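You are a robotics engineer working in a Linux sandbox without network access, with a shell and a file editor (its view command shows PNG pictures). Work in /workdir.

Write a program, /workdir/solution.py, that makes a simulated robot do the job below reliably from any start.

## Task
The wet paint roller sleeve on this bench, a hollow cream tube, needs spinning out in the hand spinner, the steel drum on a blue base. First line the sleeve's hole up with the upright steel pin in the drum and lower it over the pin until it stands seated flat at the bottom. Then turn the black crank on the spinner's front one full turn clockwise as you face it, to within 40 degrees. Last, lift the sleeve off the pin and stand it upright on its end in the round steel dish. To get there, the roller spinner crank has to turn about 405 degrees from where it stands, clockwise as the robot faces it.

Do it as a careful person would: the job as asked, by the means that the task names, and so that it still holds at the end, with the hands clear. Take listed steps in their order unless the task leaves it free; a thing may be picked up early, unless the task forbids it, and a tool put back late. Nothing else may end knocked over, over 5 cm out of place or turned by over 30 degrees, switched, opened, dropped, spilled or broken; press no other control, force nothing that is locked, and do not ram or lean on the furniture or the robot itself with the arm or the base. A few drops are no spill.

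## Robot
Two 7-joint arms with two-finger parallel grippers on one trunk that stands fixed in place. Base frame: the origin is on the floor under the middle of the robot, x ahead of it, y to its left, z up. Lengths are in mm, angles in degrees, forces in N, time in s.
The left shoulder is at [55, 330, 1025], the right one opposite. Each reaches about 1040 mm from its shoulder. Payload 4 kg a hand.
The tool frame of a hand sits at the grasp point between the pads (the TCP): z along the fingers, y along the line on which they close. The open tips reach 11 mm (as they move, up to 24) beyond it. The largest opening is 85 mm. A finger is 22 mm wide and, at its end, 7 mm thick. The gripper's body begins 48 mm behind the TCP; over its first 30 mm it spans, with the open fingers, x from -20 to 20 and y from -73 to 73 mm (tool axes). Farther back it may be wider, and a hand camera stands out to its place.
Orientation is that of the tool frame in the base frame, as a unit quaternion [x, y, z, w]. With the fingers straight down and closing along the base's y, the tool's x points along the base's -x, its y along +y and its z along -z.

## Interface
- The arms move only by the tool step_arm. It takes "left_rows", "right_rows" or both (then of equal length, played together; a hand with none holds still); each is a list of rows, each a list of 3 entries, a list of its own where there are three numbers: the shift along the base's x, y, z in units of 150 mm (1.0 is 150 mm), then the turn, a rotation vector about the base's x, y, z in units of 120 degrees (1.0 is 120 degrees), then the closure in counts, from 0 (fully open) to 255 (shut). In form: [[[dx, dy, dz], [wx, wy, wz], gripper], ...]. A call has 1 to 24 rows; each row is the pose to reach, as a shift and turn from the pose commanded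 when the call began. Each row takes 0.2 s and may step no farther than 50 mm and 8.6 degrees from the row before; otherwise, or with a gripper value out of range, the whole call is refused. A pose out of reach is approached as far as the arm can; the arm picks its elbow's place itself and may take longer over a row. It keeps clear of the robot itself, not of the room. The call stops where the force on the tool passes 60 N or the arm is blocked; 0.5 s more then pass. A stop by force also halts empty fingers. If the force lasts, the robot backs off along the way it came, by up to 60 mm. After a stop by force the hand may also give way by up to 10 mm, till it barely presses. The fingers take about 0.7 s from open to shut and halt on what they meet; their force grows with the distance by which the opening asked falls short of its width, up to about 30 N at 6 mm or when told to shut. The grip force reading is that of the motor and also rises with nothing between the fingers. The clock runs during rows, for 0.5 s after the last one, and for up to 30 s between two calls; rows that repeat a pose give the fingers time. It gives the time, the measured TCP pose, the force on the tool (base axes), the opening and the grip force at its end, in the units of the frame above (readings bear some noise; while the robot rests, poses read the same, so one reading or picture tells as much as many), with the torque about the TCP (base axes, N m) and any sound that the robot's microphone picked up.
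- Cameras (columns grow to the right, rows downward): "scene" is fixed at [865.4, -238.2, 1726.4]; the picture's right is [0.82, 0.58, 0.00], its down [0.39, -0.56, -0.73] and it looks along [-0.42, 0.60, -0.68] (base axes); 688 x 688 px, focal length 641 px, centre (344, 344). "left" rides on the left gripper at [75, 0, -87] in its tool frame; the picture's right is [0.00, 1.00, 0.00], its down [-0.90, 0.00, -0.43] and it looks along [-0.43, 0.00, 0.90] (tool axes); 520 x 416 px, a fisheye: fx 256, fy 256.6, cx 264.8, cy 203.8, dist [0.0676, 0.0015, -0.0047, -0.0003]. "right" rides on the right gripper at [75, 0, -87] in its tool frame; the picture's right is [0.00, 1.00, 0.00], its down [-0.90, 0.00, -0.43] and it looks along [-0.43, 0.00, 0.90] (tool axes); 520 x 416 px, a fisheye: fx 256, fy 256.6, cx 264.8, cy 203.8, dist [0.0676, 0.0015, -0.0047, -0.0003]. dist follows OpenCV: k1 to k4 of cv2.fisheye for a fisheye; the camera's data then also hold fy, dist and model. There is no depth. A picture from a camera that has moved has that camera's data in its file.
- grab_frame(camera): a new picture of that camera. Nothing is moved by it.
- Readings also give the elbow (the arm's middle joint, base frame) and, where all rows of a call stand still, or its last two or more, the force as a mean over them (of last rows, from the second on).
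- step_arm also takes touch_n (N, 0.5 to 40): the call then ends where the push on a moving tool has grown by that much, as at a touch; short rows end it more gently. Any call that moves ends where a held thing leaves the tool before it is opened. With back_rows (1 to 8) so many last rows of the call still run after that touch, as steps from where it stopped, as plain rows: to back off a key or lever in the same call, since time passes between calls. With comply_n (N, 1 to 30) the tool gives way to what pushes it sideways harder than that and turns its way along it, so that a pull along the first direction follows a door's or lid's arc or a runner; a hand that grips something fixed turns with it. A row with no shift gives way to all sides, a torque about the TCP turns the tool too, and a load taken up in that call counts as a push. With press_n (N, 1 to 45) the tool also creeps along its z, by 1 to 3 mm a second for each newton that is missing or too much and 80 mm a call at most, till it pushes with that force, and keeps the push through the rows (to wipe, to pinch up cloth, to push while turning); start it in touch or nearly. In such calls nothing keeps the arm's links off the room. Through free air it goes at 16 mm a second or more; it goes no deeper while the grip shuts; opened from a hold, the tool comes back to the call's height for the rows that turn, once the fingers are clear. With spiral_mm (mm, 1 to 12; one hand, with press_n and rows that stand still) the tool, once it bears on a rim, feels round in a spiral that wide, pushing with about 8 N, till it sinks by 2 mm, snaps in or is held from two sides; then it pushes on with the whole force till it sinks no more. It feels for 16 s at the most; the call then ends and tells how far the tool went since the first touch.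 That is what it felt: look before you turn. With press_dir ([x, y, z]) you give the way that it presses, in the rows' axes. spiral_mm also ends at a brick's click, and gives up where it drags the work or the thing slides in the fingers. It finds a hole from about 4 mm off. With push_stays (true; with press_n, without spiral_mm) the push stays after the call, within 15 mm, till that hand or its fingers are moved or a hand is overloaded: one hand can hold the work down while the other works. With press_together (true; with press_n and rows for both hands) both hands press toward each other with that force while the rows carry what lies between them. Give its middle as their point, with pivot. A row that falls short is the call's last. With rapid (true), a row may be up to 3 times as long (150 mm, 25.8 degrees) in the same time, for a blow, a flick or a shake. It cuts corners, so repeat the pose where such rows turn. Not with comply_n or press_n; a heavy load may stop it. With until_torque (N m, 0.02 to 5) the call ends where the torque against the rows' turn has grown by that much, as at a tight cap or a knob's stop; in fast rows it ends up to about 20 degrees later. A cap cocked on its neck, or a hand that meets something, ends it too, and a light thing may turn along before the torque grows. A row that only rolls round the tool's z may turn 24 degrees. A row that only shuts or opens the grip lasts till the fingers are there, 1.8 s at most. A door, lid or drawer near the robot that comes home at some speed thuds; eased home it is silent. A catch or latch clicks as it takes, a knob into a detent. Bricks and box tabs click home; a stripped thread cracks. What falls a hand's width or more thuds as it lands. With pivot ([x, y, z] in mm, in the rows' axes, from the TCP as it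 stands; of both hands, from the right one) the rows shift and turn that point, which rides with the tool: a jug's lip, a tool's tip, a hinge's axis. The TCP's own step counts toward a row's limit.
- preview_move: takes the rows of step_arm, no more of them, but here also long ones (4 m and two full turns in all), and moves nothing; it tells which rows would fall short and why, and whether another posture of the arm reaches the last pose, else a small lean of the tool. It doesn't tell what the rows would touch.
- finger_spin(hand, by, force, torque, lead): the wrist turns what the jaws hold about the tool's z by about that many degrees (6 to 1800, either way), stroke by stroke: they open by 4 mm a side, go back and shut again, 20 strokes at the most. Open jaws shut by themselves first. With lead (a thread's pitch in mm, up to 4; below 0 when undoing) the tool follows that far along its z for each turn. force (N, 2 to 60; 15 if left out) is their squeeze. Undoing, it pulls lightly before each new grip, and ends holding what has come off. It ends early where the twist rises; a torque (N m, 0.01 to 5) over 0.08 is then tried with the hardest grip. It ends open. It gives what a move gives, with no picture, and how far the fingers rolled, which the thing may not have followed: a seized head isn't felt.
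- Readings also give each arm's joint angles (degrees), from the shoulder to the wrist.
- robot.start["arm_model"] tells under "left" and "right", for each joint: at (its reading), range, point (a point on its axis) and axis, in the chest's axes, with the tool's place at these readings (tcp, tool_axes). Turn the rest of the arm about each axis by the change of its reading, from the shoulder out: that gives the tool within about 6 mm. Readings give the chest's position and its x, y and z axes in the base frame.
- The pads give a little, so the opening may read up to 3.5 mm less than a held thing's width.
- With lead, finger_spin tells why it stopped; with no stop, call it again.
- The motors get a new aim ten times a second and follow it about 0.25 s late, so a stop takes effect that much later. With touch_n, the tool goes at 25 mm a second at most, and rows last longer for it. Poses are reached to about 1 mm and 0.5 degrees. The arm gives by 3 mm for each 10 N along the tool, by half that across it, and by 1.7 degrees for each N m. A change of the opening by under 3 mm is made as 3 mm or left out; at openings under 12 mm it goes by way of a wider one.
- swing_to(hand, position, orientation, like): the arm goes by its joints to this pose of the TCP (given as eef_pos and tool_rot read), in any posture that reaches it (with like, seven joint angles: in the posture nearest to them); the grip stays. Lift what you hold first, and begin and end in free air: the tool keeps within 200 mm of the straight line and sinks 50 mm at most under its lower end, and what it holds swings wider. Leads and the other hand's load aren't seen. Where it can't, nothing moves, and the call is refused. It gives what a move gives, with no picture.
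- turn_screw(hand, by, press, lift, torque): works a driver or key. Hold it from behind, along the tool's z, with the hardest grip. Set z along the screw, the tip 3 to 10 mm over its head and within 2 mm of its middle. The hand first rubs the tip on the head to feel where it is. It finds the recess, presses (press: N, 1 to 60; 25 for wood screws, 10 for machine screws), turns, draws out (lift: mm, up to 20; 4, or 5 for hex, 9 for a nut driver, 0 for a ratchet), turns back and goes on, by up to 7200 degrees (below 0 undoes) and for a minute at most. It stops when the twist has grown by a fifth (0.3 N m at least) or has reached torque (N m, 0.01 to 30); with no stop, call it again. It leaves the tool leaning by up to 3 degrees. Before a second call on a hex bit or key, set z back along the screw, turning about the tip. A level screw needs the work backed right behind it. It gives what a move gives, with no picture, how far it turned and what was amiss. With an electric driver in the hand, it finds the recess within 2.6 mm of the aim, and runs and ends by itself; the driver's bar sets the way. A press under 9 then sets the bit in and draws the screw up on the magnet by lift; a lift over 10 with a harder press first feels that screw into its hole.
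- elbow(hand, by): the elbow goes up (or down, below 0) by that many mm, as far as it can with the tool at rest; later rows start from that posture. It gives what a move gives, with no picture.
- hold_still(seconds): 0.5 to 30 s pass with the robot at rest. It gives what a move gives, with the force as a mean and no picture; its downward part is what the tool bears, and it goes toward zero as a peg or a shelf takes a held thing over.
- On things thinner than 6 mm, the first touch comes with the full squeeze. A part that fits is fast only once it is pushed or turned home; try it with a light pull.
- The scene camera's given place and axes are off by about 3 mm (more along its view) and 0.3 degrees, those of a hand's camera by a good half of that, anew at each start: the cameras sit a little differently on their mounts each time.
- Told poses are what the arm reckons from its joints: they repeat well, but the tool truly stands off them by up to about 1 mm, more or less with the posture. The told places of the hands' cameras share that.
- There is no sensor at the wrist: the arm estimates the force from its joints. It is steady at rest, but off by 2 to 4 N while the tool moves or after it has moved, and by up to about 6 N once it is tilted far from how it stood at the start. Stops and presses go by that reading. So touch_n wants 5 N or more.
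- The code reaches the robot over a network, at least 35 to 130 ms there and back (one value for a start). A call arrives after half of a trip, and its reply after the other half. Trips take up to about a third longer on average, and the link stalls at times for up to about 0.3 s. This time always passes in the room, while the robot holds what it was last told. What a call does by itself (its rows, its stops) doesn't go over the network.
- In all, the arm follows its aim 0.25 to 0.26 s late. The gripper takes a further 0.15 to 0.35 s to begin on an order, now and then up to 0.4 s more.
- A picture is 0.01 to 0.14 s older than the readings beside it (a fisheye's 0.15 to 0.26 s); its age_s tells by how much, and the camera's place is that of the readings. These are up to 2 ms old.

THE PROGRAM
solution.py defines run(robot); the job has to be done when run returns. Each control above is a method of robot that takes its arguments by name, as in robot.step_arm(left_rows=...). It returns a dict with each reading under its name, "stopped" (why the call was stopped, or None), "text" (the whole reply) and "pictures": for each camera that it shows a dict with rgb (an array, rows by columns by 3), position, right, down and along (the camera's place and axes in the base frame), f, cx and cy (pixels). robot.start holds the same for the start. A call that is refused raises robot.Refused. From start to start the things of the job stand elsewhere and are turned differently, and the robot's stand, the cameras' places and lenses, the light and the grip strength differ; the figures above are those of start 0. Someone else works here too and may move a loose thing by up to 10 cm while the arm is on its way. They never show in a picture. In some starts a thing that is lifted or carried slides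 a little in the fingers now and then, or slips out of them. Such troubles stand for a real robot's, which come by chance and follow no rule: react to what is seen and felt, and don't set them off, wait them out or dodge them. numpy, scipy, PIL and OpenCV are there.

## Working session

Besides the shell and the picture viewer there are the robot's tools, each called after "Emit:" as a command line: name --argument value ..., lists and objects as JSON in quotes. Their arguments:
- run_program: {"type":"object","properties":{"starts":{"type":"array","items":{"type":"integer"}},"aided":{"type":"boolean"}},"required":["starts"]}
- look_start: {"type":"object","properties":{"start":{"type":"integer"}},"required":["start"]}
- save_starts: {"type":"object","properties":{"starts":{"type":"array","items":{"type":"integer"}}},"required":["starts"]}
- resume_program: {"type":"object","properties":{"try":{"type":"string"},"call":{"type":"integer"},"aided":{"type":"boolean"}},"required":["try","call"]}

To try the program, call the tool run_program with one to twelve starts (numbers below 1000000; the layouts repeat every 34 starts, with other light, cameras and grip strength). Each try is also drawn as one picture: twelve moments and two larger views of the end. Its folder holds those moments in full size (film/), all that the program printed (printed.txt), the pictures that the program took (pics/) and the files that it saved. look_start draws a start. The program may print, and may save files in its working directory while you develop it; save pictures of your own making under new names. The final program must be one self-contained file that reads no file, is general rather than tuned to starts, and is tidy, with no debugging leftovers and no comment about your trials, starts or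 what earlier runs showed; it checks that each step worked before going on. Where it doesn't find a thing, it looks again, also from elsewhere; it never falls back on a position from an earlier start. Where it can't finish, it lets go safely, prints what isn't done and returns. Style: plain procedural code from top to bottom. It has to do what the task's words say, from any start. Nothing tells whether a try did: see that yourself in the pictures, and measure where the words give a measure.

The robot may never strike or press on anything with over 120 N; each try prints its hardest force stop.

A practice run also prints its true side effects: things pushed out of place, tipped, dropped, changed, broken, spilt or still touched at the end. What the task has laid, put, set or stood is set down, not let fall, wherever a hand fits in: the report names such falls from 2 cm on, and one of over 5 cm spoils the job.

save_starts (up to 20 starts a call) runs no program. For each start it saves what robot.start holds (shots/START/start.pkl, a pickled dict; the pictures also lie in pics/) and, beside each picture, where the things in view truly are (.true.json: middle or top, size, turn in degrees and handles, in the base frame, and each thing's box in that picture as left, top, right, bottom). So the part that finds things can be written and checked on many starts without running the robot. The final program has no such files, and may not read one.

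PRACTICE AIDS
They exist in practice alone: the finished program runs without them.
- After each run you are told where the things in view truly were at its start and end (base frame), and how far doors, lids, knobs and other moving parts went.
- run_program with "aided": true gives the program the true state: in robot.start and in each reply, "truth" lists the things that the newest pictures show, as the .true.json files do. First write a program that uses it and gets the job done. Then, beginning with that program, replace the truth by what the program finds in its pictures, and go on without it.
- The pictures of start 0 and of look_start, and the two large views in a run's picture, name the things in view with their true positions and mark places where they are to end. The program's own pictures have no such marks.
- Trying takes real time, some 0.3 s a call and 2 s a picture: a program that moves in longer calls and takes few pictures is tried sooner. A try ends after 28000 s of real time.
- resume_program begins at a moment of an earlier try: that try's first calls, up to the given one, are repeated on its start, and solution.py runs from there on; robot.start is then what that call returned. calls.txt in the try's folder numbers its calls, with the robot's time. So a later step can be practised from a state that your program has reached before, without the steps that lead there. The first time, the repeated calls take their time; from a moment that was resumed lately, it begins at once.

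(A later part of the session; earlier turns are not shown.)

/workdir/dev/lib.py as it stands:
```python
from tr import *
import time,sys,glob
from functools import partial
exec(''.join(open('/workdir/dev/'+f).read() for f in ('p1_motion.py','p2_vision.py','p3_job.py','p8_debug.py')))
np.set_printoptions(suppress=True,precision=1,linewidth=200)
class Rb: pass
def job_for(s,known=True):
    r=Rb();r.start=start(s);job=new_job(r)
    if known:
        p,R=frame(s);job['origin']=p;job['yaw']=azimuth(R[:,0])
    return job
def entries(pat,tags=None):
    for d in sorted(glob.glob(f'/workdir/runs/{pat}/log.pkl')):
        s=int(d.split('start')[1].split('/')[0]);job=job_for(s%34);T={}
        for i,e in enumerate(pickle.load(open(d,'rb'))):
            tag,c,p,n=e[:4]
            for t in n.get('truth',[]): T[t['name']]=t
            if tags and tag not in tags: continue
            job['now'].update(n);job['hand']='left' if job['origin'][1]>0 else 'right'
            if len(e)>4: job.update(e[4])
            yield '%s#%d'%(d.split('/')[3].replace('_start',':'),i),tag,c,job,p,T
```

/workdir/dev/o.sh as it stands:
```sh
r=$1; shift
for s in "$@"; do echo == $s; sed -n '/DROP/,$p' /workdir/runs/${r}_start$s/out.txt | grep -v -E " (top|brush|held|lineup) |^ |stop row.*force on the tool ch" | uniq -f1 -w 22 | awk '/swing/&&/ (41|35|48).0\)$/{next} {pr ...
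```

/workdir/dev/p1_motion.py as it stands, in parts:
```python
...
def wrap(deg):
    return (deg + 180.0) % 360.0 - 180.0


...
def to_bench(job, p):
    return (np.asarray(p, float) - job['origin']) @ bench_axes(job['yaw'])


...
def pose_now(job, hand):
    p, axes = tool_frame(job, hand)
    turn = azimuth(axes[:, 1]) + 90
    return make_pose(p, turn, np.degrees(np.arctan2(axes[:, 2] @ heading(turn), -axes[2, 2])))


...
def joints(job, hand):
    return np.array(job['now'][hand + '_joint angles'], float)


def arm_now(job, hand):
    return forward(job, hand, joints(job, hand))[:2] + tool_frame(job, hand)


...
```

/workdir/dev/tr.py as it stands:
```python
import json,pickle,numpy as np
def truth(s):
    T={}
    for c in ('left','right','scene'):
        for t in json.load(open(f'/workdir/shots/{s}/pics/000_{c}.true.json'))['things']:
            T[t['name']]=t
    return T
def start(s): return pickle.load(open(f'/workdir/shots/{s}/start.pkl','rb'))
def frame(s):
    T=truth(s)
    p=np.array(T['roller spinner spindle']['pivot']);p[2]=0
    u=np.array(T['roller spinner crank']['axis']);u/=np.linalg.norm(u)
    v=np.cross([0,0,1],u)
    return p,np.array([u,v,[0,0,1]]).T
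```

Emit:
run_program --starts '[38,45,54,67]' --aided true

```text
start 38: the program ran to its end; ended at 169 s after 100 calls; force stops 0; side effects: roller sleeve is still touched; roller sleeve was dropped, not set down; wet roller sleeve was let fall 14 cm into its place; picture: runs/026_start38/film.png
truly, at the start (base frame, mm): wet roller sleeve middle [835.0, -121.0, 970.0], turned 37.0 degrees; roller spinner spindle floor top [678.0, -310.0, 1002.0], turned -90.0 degrees; roller spinner crank middle [526.0, -334.0, 999.0], turned to -45.0 degrees (shut 0.0, open 360.0); steel parts dish middle [503.0, -110.0, 901.0], turned -110.0 degrees; paint shaker door middle [561.0, 282.0, 1131.0], turned to 0.0 degrees (shut 0.0, open 110.0); sky blue paint can middle [468.0, 300.0, 941.0], turned -90.0 degrees; white base cup middle [498.0, 570.0, 925.0], turned 0.0 degrees; paint shaker clamp plate middle [738.0, 285.0, 1177.0], slid to 0.0 (shut 0.0, open 50.0); barn red paint can middle [468.0, 170.0, 941.0], turned -90.0 degrees; measuring cup middle [478.0, 690.0, 920.0], turned 0.0 degrees; paint shaker cradle middle [738.0, 285.0, 1084.0], slid to -0.0 (shut -12.0, open 12.0); paint shaker timer dial middle [553.0, 75.0, 1160.0], turned to 0.0 degrees (shut 0.0, open 240.0); roller spinner spindle middle [678.0, -310.0, 1039.0], turned to -180.0 degrees (shut 0.0, open 360.0); paint shaker start button middle [563.0, 100.0, 1070.0], slid to -0.0 (shut 0.0, open 4.0); paint shaker handle middle [738.0, 247.0, 1341.0], turned to 0.0 degrees (shut 0.0, open 1440.0)
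truly, at the end (base frame, mm): wet roller sleeve middle [680.0, -248.0, 1235.0], turned -33.0 degrees; roller spinner spindle floor top [678.0, -310.0, 1002.0], turned -90.0 degrees; roller spinner crank middle [526.0, -334.0, 999.0], turned to -44.9 degrees (shut 0.0, open 360.0); steel parts dish middle [503.0, -110.0, 901.0], turned -110.0 degrees; paint shaker door middle [561.0, 282.0, 1131.0], turned to 0.0 degrees (shut 0.0, open 110.0); sky blue paint can middle [468.0, 300.0, 941.0], turned -90.0 degrees; white base cup middle [498.0, 570.0, 925.0], turned 0.0 degrees; paint shaker timer dial middle [553.0, 75.0, 1160.0], turned to 0.0 degrees (shut 0.0, open 240.0); paint shaker clamp plate middle [738.0, 285.0, 1177.0], slid to 0.0 (shut 0.0, open 50.0); barn red paint can middle [468.0, 170.0, 941.0], turned -90.0 degrees; measuring cup middle [478.0, 690.0, 920.0], turned 0.0 degrees; paint shaker stop button middle [563.0, 50.0, 1070.0], slid to -0.0 (shut 0.0, open 4.0); paint shaker cradle middle [738.0, 285.0, 1084.0], slid to -0.0 (shut -12.0, open 12.0); paint shaker start button middle [563.0, 100.0, 1070.0], slid to -0.0 (shut 0.0, open 4.0); paint shaker handle middle [738.0, 247.0, 1341.0], turned to 0.0 degrees (shut 0.0, open 1440.0)
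truly, parts that move: roller spinner crank turns from 0 (shut) to 360 (open) degrees: -45 at the start, -45 to -43.3 on the way, -44.9 at the end; paint shaker door turns from 0 (shut) to 110 (open) degrees: 0 at the start, 0 to 0 on the way, 0 at the end; paint shaker clamp plate slides from 0 (shut) to 50 (open) mm: 0 at the start, 0 to 0 on the way, 0 at the end; paint shaker cradle slides from -12 (shut) to 12 (open) mm: -0 at the start, -0 to -0 on the way, -0 at the end; paint shaker timer dial turns from 0 (shut) to 240 (open) degrees: 0 at the start, 0 to 0 on the way, 0 at the end; roller spinner spindle turns from 0 (shut) to 360 (open) degrees: -180 at the start, -180 to -173.1 on the way, -179.7 at the end; paint shaker start button slides from 0 (shut) to 4 (open) mm: -0 at the start, -0 to -0 on the way, -0 at the end; paint shaker handle turns from 0 (shut) to 1440 (open) degrees: 0 at the start, 0 to 0 on the way, 0 at the end
 lost 2

start 45: the program ran to its end; ended at 505 s after 273 calls; force stops 0; side effects: roller sleeve is still touched; roller sleeve was dropped, not set down; picture: runs/026_start45/film.png
truly, at the start (base frame, mm): wet roller sleeve middle [795.0, 1.0, 970.0], turned 14.0 degrees; roller spinner spindle floor top [678.0, -260.0, 1002.0], turned -90.0 degrees; roller spinner crank middle [526.0, -284.0, 999.0], turned to -45.0 degrees (shut 0.0, open 360.0); steel parts dish middle [487.0, -21.0, 901.0], turned -69.0 degrees; paint shaker door middle [561.0, 332.0, 1131.0], turned to 0.0 degrees (shut 0.0, open 110.0); sky blue paint can middle [468.0, 350.0, 941.0], turned -90.0 degrees; white base cup middle [498.0, 620.0, 925.0], turned 0.0 degrees; barn red paint can middle [468.0, 220.0,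 941.0], turned -90.0 degrees; roller spinner spindle middle [678.0, -260.0, 1039.0], turned to -180.0 degrees (shut 0.0, open 360.0); paint shaker timer dial middle [553.0, 125.0, 1160.0], turned to 0.0 degrees (shut 0.0, open 240.0); paint shaker start button middle [563.0, 150.0, 1070.0], slid to -0.0 (shut 0.0, open 4.0); paint shaker cradle middle [738.0, 335.0, 1084.0], slid to -0.0 (shut -12.0, open 12.0); measuring cup middle [478.0, 740.0, 920.0], turned 0.0 degrees; paint shaker handle middle [738.0, 297.0, 1341.0], turned to 0.0 degrees (shut 0.0, open 1440.0); paint shaker stop button middle [563.0, 100.0, 1070.0], slid to -0.0 (shut 0.0, open 4.0)
truly, at the end (base frame, mm): wet roller sleeve middle [759.0, -35.0, 1049.0], turned 160.0 degrees; roller spinner spindle floor top [678.0, -260.0, 1002.0], turned -90.0 degrees; roller spinner crank middle [526.0, -285.0, 998.0], turned to -42.6 degrees (shut 0.0, open 360.0); steel parts dish middle [489.0, -20.0, 901.0], turned -68.0 degrees; paint shaker stop button middle [563.0, 100.0, 1070.0], slid to -0.0 (shut 0.0, open 4.0); paint shaker door middle [561.0, 332.0, 1131.0], turned to 0.0 degrees (shut 0.0, open 110.0); roller spinner spindle middle [678.0, -260.0, 1039.0], turned to -170.3 degrees (shut 0.0, open 360.0); paint shaker timer dial middle [553.0, 125.0, 1160.0], turned to 0.0 degrees (shut 0.0, open 240.0); paint shaker start button middle [563.0, 150.0, 1070.0], slid to -0.0 (shut 0.0, open 4.0); paint shaker plug middle [1051.0, 10.0, 1140.0], turned -90.0 degrees; sky blue paint can middle [468.0, 350.0, 941.0], turned -90.0 degrees; paint shaker cord middle [1009.0, 64.0, 948.0]; white base cup middle [498.0, 620.0, 925.0], turned 0.0 degrees; scrubbing brush middle [1053.0, -117.0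, 922.0], turned -90.0 degrees; paint shaker cradle middle [738.0, 335.0, 1084.0], slid to -0.0 (shut -12.0, open 12.0); barn red paint can middle [468.0, 220.0, 941.0], turned -90.0 degrees
truly, parts that move: roller spinner crank turns from 0 (shut) to 360 (open) degrees: -45 at the start, -45 to -42.6 on the way, -42.6 at the end; paint shaker door turns from 0 (shut) to 110 (open) degrees: 0 at the start, 0 to 0 on the way, 0 at the end; roller spinner spindle turns from 0 (shut) to 360 (open) degrees: -180 at the start, -180 to -170.3 on the way, -170.3 at the end; paint shaker timer dial turns from 0 (shut) to 240 (open) degrees: 0 at the start, 0 to 0 on the way, 0 at the end; paint shaker start button slides from 0 (shut) to 4 (open) mm: -0 at the start, -0 to -0 on the way, -0 at the end; paint shaker cradle slides from -12 (shut) to 12 (open) mm: -0 at the start, -0 to -0 on the way, -0 at the end; paint shaker handle turns from 0 (shut) to 1440 (open) degrees: 0 at the start, 0 to 0 on the way, 0 at the end; paint shaker stop button slides from 0 (shut) to 4 (open) mm: -0 at the start, -0 to -0 on the way, -0 at the end
 lost 5

start 54: the program ran to its end; ended at 337 s after 213 calls; force stops 0; side effects: roller sleeve is still touched; roller sleeve was dropped, not set down; wet roller sleeve was let fall 12 cm into its place; picture: runs/026_start54/film.png
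truly, at the start (base frame, mm): wet roller sleeve middle [893.0, -79.0, 970.0], turned -71.0 degrees; roller spinner spindle floor top [678.0, -260.0, 1002.0], turned -90.0 degrees; roller spinner crank middle [526.0, -284.0, 999.0], turned to -45.0 degrees (shut 0.0, open 360.0); steel parts dish middle [501.0, -57.0, 901.0], turned -148.0 degrees; paint shaker door middle [561.0, 332.0, 1131.0], turned to 0.0 degrees (shut 0.0, open 110.0); sky blue paint can middle [468.0, 350.0, 941.0], turned -90.0 degrees; white base cup middle [498.0, 620.0, 925.0], turned 0.0 degrees; barn red paint can middle [468.0, 220.0, 941.0], turned -90.0 degrees; paint shaker timer dial middle [553.0, 125.0, 1160.0], turned to 0.0 degrees (shut 0.0, open 240.0); paint shaker start button middle [563.0, 150.0, 1070.0], slid to -0.0 (shut 0.0, open 4.0); paint shaker cradle middle [738.0, 335.0, 1084.0], slid to -0.0 (shut -12.0, open 12.0); measuring cup middle [478.0, 740.0, 920.0], turned 0.0 degrees; paint shaker handle middle [738.0, 297.0, 1341.0], turned to 0.0 degrees (shut 0.0, open 1440.0); roller spinner spindle middle [678.0, -260.0, 1039.0], turned to -180.0 degrees (shut 0.0, open 360.0); paint shaker stop button middle [563.0, 100.0, 1070.0], slid to -0.0 (shut 0.0, open 4.0)
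truly, at the end (base frame, mm): wet roller sleeve middle [680.0, -195.0, 1234.0], turned -116.0 degrees; roller spinner spindle floor top [678.0, -260.0, 1002.0], turned -90.0 degrees; roller spinner crank middle [526.0, -284.0, 998.0], turned to -43.4 degrees (shut 0.0, open 360.0); steel parts dish middle [501.0, -57.0, 901.0], turned -148.0 degrees; paint shaker door middle [561.0, 332.0, 1131.0], turned to 0.0 degrees (shut 0.0, open 110.0); roller spinner spindle middle [678.0, -260.0, 1039.0], turned to -173.6 degrees (shut 0.0, open 360.0); sky blue paint can middle [468.0, 350.0, 941.0], turned -90.0 degrees; white base cup middle [498.0, 620.0, 925.0], turned 0.0 degrees; paint shaker timer dial middle [553.0, 125.0, 1160.0], turned to 0.0 degrees (shut 0.0, open 240.0); barn red paint can middle [468.0, 220.0, 941.0], turned -90.0 degrees; paint shaker stop button middle [563.0, 100.0, 1070.0], slid to -0.0 (shut 0.0, open 4.0); paint shaker start button middle [563.0, 150.0, 1070.0], slid to -0.0 (shut 0.0, open 4.0); paint shaker cradle middle [738.0, 335.0, 1084.0], slid to -0.0 (shut -12.0, open 12.0); measuring cup middle [478.0, 740.0, 920.0], turned 0.0 degrees; paint shaker handle middle [738.0, 297.0, 1341.0], turned to 0.0 degrees (shut 0.0, open 1440.0); spray enamel can middle [889.0, -175.0, 1677.0], turned -74.0 degrees
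truly, parts that move: roller spinner crank turns from 0 (shut) to 360 (open) degrees: -45 at the start, -45 to -43.4 on the way, -43.4 at the end; paint shaker door turns from 0 (shut) to 110 (open) degrees: 0 at the start, 0 to 0 on the way, 0 at the end; paint shaker timer dial turns from 0 (shut) to 240 (open) degrees: 0 at the start, 0 to 0 on the way, 0 at the end; paint shaker start button slides from 0 (shut) to 4 (open) mm: -0 at the start, -0 to -0 on the way, -0 at the end; paint shaker cradle slides from -12 (shut) to 12 (open) mm: -0 at the start, -0 to -0 on the way, -0 at the end; paint shaker handle turns from 0 (shut) to 1440 (open) degrees: 0 at the start, 0 to 0 on the way, 0 at the end; roller spinner spindle turns from 0 (shut) to 360 (open) degrees: -180 at the start, -180 to -173.6 on the way, -173.6 at the end; paint shaker stop button slides from 0 (shut) to 4 (open) mm: -0 at the start, -0 to -0 on the way, -0 at the end
 lost 5

start 67: the program ran to its end; ended at 0 s after 0 calls; force stops 0; side effects: none; picture: runs/026_start67/film.png
truly, at the start (base frame, mm): wet roller sleeve middle [674.0, -98.0, 970.0], turned -134.0 degrees; roller spinner spindle floor top [678.0, -260.0, 1002.0], turned -90.0 degrees; roller spinner crank middle [526.0, -284.0, 999.0], turned to -45.0 degrees (shut 0.0, open 360.0); steel parts dish middle [516.0, -7.0, 901.0], turned 169.0 degrees; paint shaker door middle [561.0, 332.0, 1131.0], turned to 0.0 degrees (shut 0.0, open 110.0); sky blue paint can middle [468.0, 350.0, 941.0], turned -90.0 degrees; white base cup middle [498.0, 620.0, 925.0], turned 0.0 degrees; barn red paint can middle [468.0, 220.0, 941.0], turned -90.0 degrees; paint shaker clamp plate middle [738.0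, 335.0, 1177.0], slid to 0.0 (shut 0.0, open 50.0); paint shaker timer dial middle [553.0, 125.0, 1160.0], turned to 0.0 degrees (shut 0.0, open 240.0); paint shaker start button middle [563.0, 150.0, 1070.0], slid to -0.0 (shut 0.0, open 4.0); paint shaker cradle middle [738.0, 335.0, 1084.0], slid to -0.0 (shut -12.0, open 12.0); measuring cup middle [478.0, 740.0, 920.0], turned 0.0 degrees; paint shaker stop button middle [563.0, 100.0, 1070.0], slid to -0.0 (shut 0.0, open 4.0)
truly, at the end (base frame, mm): wet roller sleeve middle [674.0, -98.0, 970.0], turned -134.0 degrees; roller spinner spindle floor top [678.0, -260.0, 1002.0], turned -90.0 degrees; roller spinner crank middle [526.0, -284.0, 999.0], turned to -45.0 degrees (shut 0.0, open 360.0); steel parts dish middle [516.0, -7.0, 901.0], turned 169.0 degrees; paint shaker door middle [561.0, 332.0, 1131.0], turned to 0.0 degrees (shut 0.0, open 110.0); sky blue paint can middle [468.0, 350.0, 941.0], turned -90.0 degrees; white base cup middle [498.0, 620.0, 925.0], turned 0.0 degrees; barn red paint can middle [468.0, 220.0, 941.0], turned -90.0 degrees; paint shaker clamp plate middle [738.0, 335.0, 1177.0], slid to 0.0 (shut 0.0, open 50.0); paint shaker timer dial middle [553.0, 125.0, 1160.0], turned to 0.0 degrees (shut 0.0, open 240.0); paint shaker start button middle [563.0, 150.0, 1070.0], slid to -0.0 (shut 0.0, open 4.0); paint shaker cradle middle [738.0, 335.0, 1084.0], slid to -0.0 (shut -12.0, open 12.0); measuring cup middle [478.0, 740.0, 920.0], turned 0.0 degrees; paint shaker stop button middle [563.0, 100.0, 1070.0], slid to -0.0 (shut 0.0, open 4.0)
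truly, parts that move: roller spinner crank turns from 0 (shut) to 360 (open) degrees: -45 at the start, -45 to -45 on the way, -45 at the end; paint shaker door turns from 0 (shut) to 110 (open) degrees: 0 at the start, 0 to 0 on the way, 0 at the end; paint shaker clamp plate slides from 0 (shut) to 50 (open) mm: 0 at the start, 0 to 0 on the way, 0 at the end; paint shaker timer dial turns from 0 (shut) to 240 (open) degrees: 0 at the start, 0 to 0 on the way, 0 at the end; paint shaker start button slides from 0 (shut) to 4 (open) mm: -0 at the start, -0 to -0 on the way, -0 at the end; paint shaker cradle slides from -12 (shut) to 12 (open) mm: -0 at the start, -0 to -0 on the way, -0 at the end; paint shaker stop button slides from 0 (shut) to 4 (open) mm: -0 at the start, -0 to -0 on the way, -0 at the end
 lost 0
```

```bash
cd /workdir/dev; tail -12 ../runs/026_start67/out.txt | cut -c1-170; tail -4 ../runs/026_start38/out.txt | cut -c1-170;  N=40 sh o.sh 026 38 45 54 | sed -E 's/\(0\.[0-9][0-9] [-0-9. ]*\) //' | cut -c1-125; cat cover2.txt
```

```text
           ~~~~^^^^^
  File "solution.py", line 773, in survey
    if not find_spinner(job):
           ~~~~~~~~~~~~^^^^^
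  File "solution.py", line 763, in find_spinner
    dbg(job, 'spinner', drum_score, base_score)
    ~~~^^^^^^^^^^^^^^^^^^^^^^^^^^^^^^^^^^^^^^^^
  File "solution.py", line 1406, in dbg
    if tag in ('spinner', 'survey'): e = [(job['origin'] - TRUTH['roller spinner spindle']['pivot'])[:2], wrap(job['yaw'] - azimuth(TRUTH['roller spinner crank']['axis'])
                                                           ~~~~~^^^^^^^^^^^^^^^^^^^^^^^^^^
KeyError: 'roller spinner spindle'

  File "numpy/random/_generator.pyx", line 677, in numpy.random._generator.Generator.integers
  File "numpy/random/_bounded_integers.pyx", line 1334, in numpy.random._bounded_integers._rand_int64
ValueError: low >= high

== 38
42 DROP 9 12 [-0.3 0.1 1148.5]
45 LOST | true [28.4 49.8 1090.0] 11
48 sleeve [31.3 52.0 1105.7] 6.9 | true [28.4 49.8 1090.0] 11
62 sleeve [28.4 48.8 1089.0] 11.2 | true [28.4 49.8 1090.0] 11
62 swing ((9.1 25 38 2) 3.9 35.9)
85 refit 0.64 [0.1 0.4 1.0 -4.7 2.3 1.6] 26.0 0.11
98 carry (30.0 44.6)
106 lowered 879.1 F [2.0 1.0 0.0] | true [19.4 225.7 970.0] 1
110 sleeve [19.8 225.2 968.8] 0.00 | true [19.4 224.7 970.0] 0
133 DROP 12 15 [1.3 1.0 1147.7]
137 LOST | true [-0.6 61.6 1080.0] 0
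140 sleeve [-0.2 61.2 1078.6] 0.47 | true [-0.6 61.6 1080.0] 0
CRASH Traceback (most recent call last):
ValueError: low >= high

== 45
47 DROP 16 19 [0.7 -0.6 1147.5]
50 LOST | true [2.9 14.5 1223.0] 8
54 sleeve [-29.3 131.8 1114.9] 34.4 | true [2.8 18.5 1222.0] 6
68 sleeve [-25.9 223.5 907.3] 89.9 | true [-25.7 225.2 907.0] 90
68 swing ((24.3 12 22 2) 102.8 0.05)
94 refit 0.65 [0.5 -0.0 -0.2 0.1 -0.1 -0.7] 70.0 0.00
105 carry None
105 swing ((73.8 8 6 2) -180.0 -89.7)
105 REFUSED it found no way there; nothing moved
105 swing ((66.6 8 12 2) -180.0 -89.7)
120 flanks [0.7 -0.3 -0.1] 0.67
123 lowered 882.3 F [1.6 -0.9 2.5] | true [90.3 226.1 970.0] 0
128 sleeve [90.8 223.9 971.0] 0.00 | true [91.3 225.1 970.0] 0
156 DROP 5 13 [1.0 129.5 1146.2]
159 LOST | true [-70.8 226.9 907.0] 90
162 sleeve [-70.9 226.4 904.5] 88.4 | true [-70.8 226.9 907.0] 90
176 sleeve [-70.5 226.2 905.2] 88.8 | true [-70.8 226.9 907.0] 90
176 swing ((15.9 9 17 1) -60.3 -1.2)
198 refit 0.57 [0.2 1.3 2.1 0.8 1.7 -0.5] 70.1 0.00
209 carry ((9.8 16 248) 15.0 88.8)
216 flanks [-0.9 0.4 -3.4] 0.59
220 lowered 880.5 F [-0.4 0.4 1.8] | true [23.3 225.6 970.0] 180
224 sleeve [22.5 225.4 970.2] 0.00 | true [22.2 226.6 970.0] 180
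253 DROP 4 15 [23.2 224.3 1147.3]
256 LOST | true [-51.0 262.1 928.0] 102
259 sleeve [-50.4 260.4 927.4] 77.3 | true [-51.0 262.1 928.0] 102
259 swing ((57.2 6 27 1) -48.1 -13.8)
276 refit 0.56 [-0.9 -0.1 1.1 -0.2 3.1 -1.8] 69.6 0.40
289 carry ((37.9 4 370) -165.0 -89.9)
299 flanks [13.8 -0.4 5.7] 0.62
301 stop row 5 (right hand): the arm was blocked (forearm  w 37.5 18.2
302 stop row 1 (right hand): the arm was blocked (forearm  w 37.5 18.6
302 lowered 924.2 F [-2.1 -0.6 1.3] | true [84.2 237.1 1009.0] 175
303 stop row 2 (right hand): the arm was blocked (forearm  w 37.5 18.3
303 lowered 928.5 F [-5.8 7.3 13.2] | true [81.1 242.1 1014.0] 177
304 stop row 2 (right hand): the arm was blocked (forearm  w 37.5 18.1
304 lowered 924.7 F [-3.2 2.5 2.6] | true [81.1 240.1 1009.0] 176
310 sleeve [90.6 234.2 974.0] 0.00 | true [91.2 239.1 970.0] 180
344 DROP 9 13 [0.3 28.6 1146.6]
348 LOST | true [39.1 -19.3 1079.0] 141
== 54
45 DROP 9 13 [28.2 9.8 1151.5]
48 LOST | true [52.6 22.2 1089.0] 10
51 sleeve [53.7 23.1 1089.4] 9.8 | true [52.6 22.2 1089.0] 10
51 swing ((16.6 5 38 2) 11.3 50.2)
73 refit 0.72 [-0.1 0.2 -0.4 0.8 -1.5 -0.4] 48.0 0.00
84 flanks [-1.8 -0.4 -2.5] 0.71
84 carry (15.0 61.8)
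91 LOST | true [209.6 242.6 907.0] 90
94 sleeve [210.8 242.3 908.9] 89.7 | true [209.6 242.6 907.0] 90
94 swing ((9.7 14 33 2) -171.1 -44.7)
115 refit 0.63 [-0.8 0.5 -1.9 -0.7 0.4 -0.7] 28.1 0.00
127 carry None
127 swing ((3.9 31 37 2) 30.0 45.5)
127 REFUSED it found no way there; nothing moved
127 swing ((22.2 32 16 2) 30.0 45.5)
127 REFUSED it found no way there; nothing moved
127 swing ((10.2 32 21 2) 30.0 45.5)
127 REFUSED it found no way there; nothing moved
127 swing ((6.5 32 23 2) 30.0 45.5)
127 REFUSED it found no way there; nothing moved
135 carry None
135 swing ((2.6 31 38 2) 30.0 45.5)
135 REFUSED it found no way there; nothing moved
135 swing ((6.6 32 18 2) 30.0 45.5)
135 REFUSED it found no way there; nothing moved
135 swing ((5.4 38 26 2) 30.0 45.5)
135 REFUSED it found no way there; nothing moved
135 swing ((4.2 31 34 2) 30.0 45.5)
135 REFUSED it found no way there; nothing moved
142 carry None
142 swing ((2.6 31 38 2) 30.0 45.5)
142 REFUSED it found no way there; nothing moved
142 swing ((4.5 32 36 2) 30.0 45.5)
151 REFUSED it found no way there; nothing moved
151 swing ((2.1 32 34 2) 30.0 45.5)
154 REFUSED it found no way there; nothing moved
154 swing ((4.3 42 33 2) 15.0 45.5)
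157 REFUSED it found no way there; nothing moved
157 REFUSED row 1 steps farther than a row can; nothing moved
158 carry None
[(('drum', 'grip0'), 17), (('drum', 'tip'), 2), (('drumtop', 'grip0'), 13), (('lean', 'grip0'), 25), (('lean', 'tip'), 10), (('lie', 'NONE'), 20), (('lie', 'grip0'), 188), (('lie', 'grip1'), 31), (('lie', 'grip2'), 13), (('lie', 'grip4'), 1), (('lie', 'grip5'), 1), (('lie', 'grip6'), 2)] tmax 71.30955219268799
21 s2 sh[-345.  204.] NONE [-52. 121. 916.] [ 15. 288. 908.] [-18 204] [-18 204] [-18 204] [-18 204] [-18 204] [-18 204] [-18 204]
26 s2 sh[-345.  204.] NONE [-51. 133. 916.] [ 72. 263. 908.] [ 29 180] [  5 204] [  5 204] [  5 204] [  5 204] [  5 204] [  5 204]
42 s4 sh[-616.  -25.] NONE [309. 252. 908.] [233.  89. 908.] [220 194] [182 212] [144 229] [211 198] [249 181] [191 208] [153 225]
105 s11 sh[-616.  -75.] NONE [310. 267. 908.] [260.  94. 908.] [244 193] [183 210] [142 222] [102 234] [173 213] [235 195] [204 204]
107 s11 sh[-616.  -75.] NONE [ 383. -171.  908.] [341.   4. 908.] [338 -89] [307 -97] [ 266 -106] [ 226 -116] [ 185 -126] [ 152 -134] [ 152 -134]
110 s11 sh[-616.  -75.] NONE [108. 136. 908.] [164. 307. 908.] [176 209] [237 189] [207 199] [167 212] [ 96 235] [136 222] [ 72 243]
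177 s18 sh[-616.  -75.] NONE [301. 135. 908.] [207. 288. 908.] [200 178] [164 156] [128 135] [182 168] [147 146] [182 168] [218 190]
186 s19 sh[-402.   63.] NONE [-131.  302.  954.] [ 42. 298. 907.] [-45 292] [-45 292] [-45 292] [-45 292] [-45 292] [-45 292] [-45 292]
194 s20 sh[-616.  -75.] NONE [288.  94. 908.] [364. -69. 908.] [275 -11] [217 -39] [255 -21] [226 -34] [188 -52] [246 -25] [197 -48]
233 s24 sh[-616.  -75.] NONE [282. 150. 908.] [311. -27. 908.] [275  58] [244  53]
240 s25 sh[-616.  -75.] NONE [-106.  302.  928.] [ 72. 290. 908.] [-18 276] [-18 276] [-18 276] [-18 276] [-18 276] [-18 276] [-18 276]
243 s25 sh[-616.  -75.] NONE [-107.  305.  936.] [ 51. 225. 908.] [-31 259] [-31 259] [-31 259] [-31 259] [-31 259] [-31 259] [-31 259]
244 s25 sh[-616.  -75.] NONE [-143.  129.  939.] [ 26. 182. 908.] [-59 156] [-59 156] [-59 156] [-59 156] [-59 156] [-59 156] [-59 156]
252 s26 sh[-449.  305.] NONE [-112.  138.  945.] [ 62. 169. 907.] [-26 159] [-26 159] [-26 159] [-26 159] [-26 159] [-26 159] [-26 159]
266 s28 sh[-616.  -75.] NONE [295. 118. 908.] [305. -62. 908.] [278  27] [246  25] [224  24] [202  22] [234  24] [256  26] [234  24]
268 s28 sh[-616.  -75.] NONE [308. 246. 908.] [221.  89. 908.] [217 193] [180 214] [217 193] [152 229] [189 209] [254 173] [226 189]
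270 s28 sh[-616.  -75.] NONE [127. 136. 908.] [172. 310. 908.] [211 207] [171 218] [233 202] [264 194] [210 208] [169 218] [ 97 236]
278 s29 sh[-403.  114.] NONE [-34. 302. 937.] [143. 287. 908.] [ 55 294] [ 55 294] [ 55 294] [ 55 294] [ 55 294] [ 55 294] [ 55 294]
295 s31 sh[-499.  355.] NONE [138. -14. 917.] [309.  41. 908.] [246 -57] [259 -97] [236 -27] [223  13] [211  53] [233 -17] [256 -88]
309 s32 sh[-402.   63.] NONE [-126.  302.  949.] [ 49. 301. 907.] [-38 300] [-38 300] [-38 300] [-38 300] [-38 300] [-38 300] [-38 300]
```

```bash
cd /workdir/dev; for s in 45 54; do N=200 sh o.sh 026 $s | tail -n +42 | sed -E 's/\(0\.[0-9][0-9] [-0-9. ]*\) \|/|/' | cut -c1-110; echo; done; grep -i -E "blocked|forearm" -r ../runs/026_start45/calls.txt ../runs/026_start45/printed.txt | head -3; python3 - <<'EOF'
from lib import *
for pat,t0,t1 in (('026_start45',285,311),('026_start54',80,128)):
  for name,tag,c,job,p,T in entries(pat):
    if t0<job['now']['t']<t1 and c!='scene':
        h=job['hand'];P=pose_now(job,h);A=arm_now(job,h);print(name,tag,job['now']['t'],joints(job,h).round(),to_bench(job,P[:3]).round(),round(wrap(P[3]-job['yaw'])),round(P[4]),'elbow',to_bench(job,A[0][3]).round(),'wrist',to_bench(job,A[0][5]).round(),job['now'][h+'_gripper_width'])
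print(job['arms']['right']['range'].T)
EOF
```

```text
350 sleeve [39.0 -19.2 1078.6] 39.7 | true [39.1 -19.3 1079.0] 141
350 swing ((29.6 3 38 2) 66.1 59.0)
371 refit 0.69 [0.3 -0.0 0.7 11.9 8.3 10.5] 26.5 0.13
383 carry ((1.4 33 230) 30.0 14.6)
389 flanks [-12.1 2.6 5.7] 0.57
393 lowered 878.5 F [-0.6 -0.9 1.6] | true [15.3 225.6 971.0] 179
397 sleeve [15.6 227.6 968.8] 0.00 | true [16.2 228.6 970.0] 180
420 DROP 8 15 [8.2 113.5 1148.8]
423 LOST | true [12.2 228.5 907.0] 90
426 sleeve [12.5 225.7 909.4] 89.4 | true [12.2 228.5 907.0] 90
426 swing ((105.1 0 0 2) 64.0 14.3)
447 refit 0.66 [-0.1 1.3 -3.0 -0.9 1.3 -2.1] 70.0 0.41
459 carry None
459 swing ((16.0 26 15 2) -180.0 -75.4)
459 REFUSED it found no way there; nothing moved
459 swing ((6.0 26 21 2) -180.0 -75.4)
459 REFUSED it found no way there; nothing moved
459 swing ((6.8 26 23 2) -180.0 -75.4)
473 flanks [-6.4 -0.6 -3.4] 0.62
476 lowered 887.4 F [0.7 -1.2 1.5] | true [89.3 226.1 973.0] 7
481 sleeve [78.8 223.8 971.8] 0.00 | true [78.3 225.0 970.0] 0
CRASH Traceback (most recent call last):
SystemError: enough


158 swing ((1.3 32 38 1) 30.0 45.5)
158 REFUSED it found no way there; nothing moved
158 swing ((1.7 38 47 2) 30.0 45.5)
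173 lowered 880.7 F [-1.1 1.0 1.2] | true [158.8 225.1 971.0] 179
177 sleeve [158.5 224.2 970.5] 0.00 | true [157.8 224.1 970.0] 180
199 DROP 3 14 [79.4 160.2 1084.3]
203 LOST | true [114.2 172.7 970.0] 180
205 sleeve [115.2 172.8 971.0] 0.00 | true [114.2 172.7 970.0] 180
229 DROP 4 16 [-10.2 174.7 1115.2]
232 LOST | true [1.4 156.7 973.0] 156
235 sleeve [2.8 157.5 972.4] 24.0 | true [1.4 156.7 973.0] 156
235 swing ((43.2 4 26 1) -55.5 28.4)
253 refit 0.54 [-0.7 0.2 -0.4 -1.4 -0.2 -0.6] 26.2 0.30
264 carry ((2.1 24 23) 0.00 45.1)
272 lowered 882.0 F [-0.9 0.8 1.5] | true [20.8 220.9 971.0] 178
277 sleeve [24.8 221.6 970.0] 0.00 | true [23.8 220.9 970.0] 180
301 DROP 12 15 [-0.1 -0.5 1149.4]
305 LOST | true [0.2 59.7 1090.0] 174
308 sleeve [0.8 58.8 1090.0] 6.1 | true [0.2 59.7 1090.0] 174
CRASH Traceback (most recent call last):
ValueError: low >= high


026:45#42 still_held 288.9 [ 30.  61.  55.  12. -64. 117. -73.] [ -71.  267. 1034.] -47 -14 elbow [-294.  108. 1223.] wrist [ -20.  214. 1335.] 39.9
026:45#43 still_held 299.3 [  71.   90.   94.  106. -175.   49.  -95.] [  85.  223. 1036.] -165 -90 elbow [-473.  321. 1019.] wrist [-214.  144. 1035.] 37.5
026:45#44 search 309.8 [  62.  107.  132.  104. -162.   52. -140.] [  76.  234. 1160.] -165 -99 elbow [-420.  275.  897.] wrist [-220.  158. 1110.] 75.3
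026:54#12 still_held 83.7 [ 37.  25.  57.  57. -41.  61.  24.] [  60.   24. 1302.] 11 51 elbow [-470.   27. 1405.] wrist [-174.  -23. 1498.] 39.5
026:54#13 still_held 88.8 [ 53.  33.  46.  80. -47.  17.  26.] [  90.  224. 1159.] 15 62 elbow [-476.  106. 1376.] wrist [-174.  153. 1305.] 33.2
026:54#14 still_held 91.1 [ 53.  33.  46.  80. -47.  17.  26.] [  90.  224. 1159.] 15 62 elbow [-476.  106. 1376.] wrist [-174.  153. 1305.] 29.0
026:54#15 search 93.9 [ 53.  33.  46.  80. -47.  17.  26.] [  90.  224. 1159.] 15 62 elbow [-476.  106. 1376.] wrist [-174.  153. 1305.] 75.2
026:54#17 stand_up 115.3 [  27.   42.   -1.   75. -143.  -24.  -49.] [ 91. 223. 971.] -171 -45 elbow [-366.   50. 1337.] wrist [-125.  191. 1192.] 75.2
026:54#19 still_held 126.9 [  22.   48.  -10.   56. -146.  -37.  -37.] [ 148.  233. 1015.] -171 -45 elbow [-326.   37. 1306.] wrist [ -67.  200. 1235.] 38.5
[[-175. -126. -175.    2. -175. -117. -175.]
 [ 175.  126.  175.  145.  175.  117.  175.]]
```

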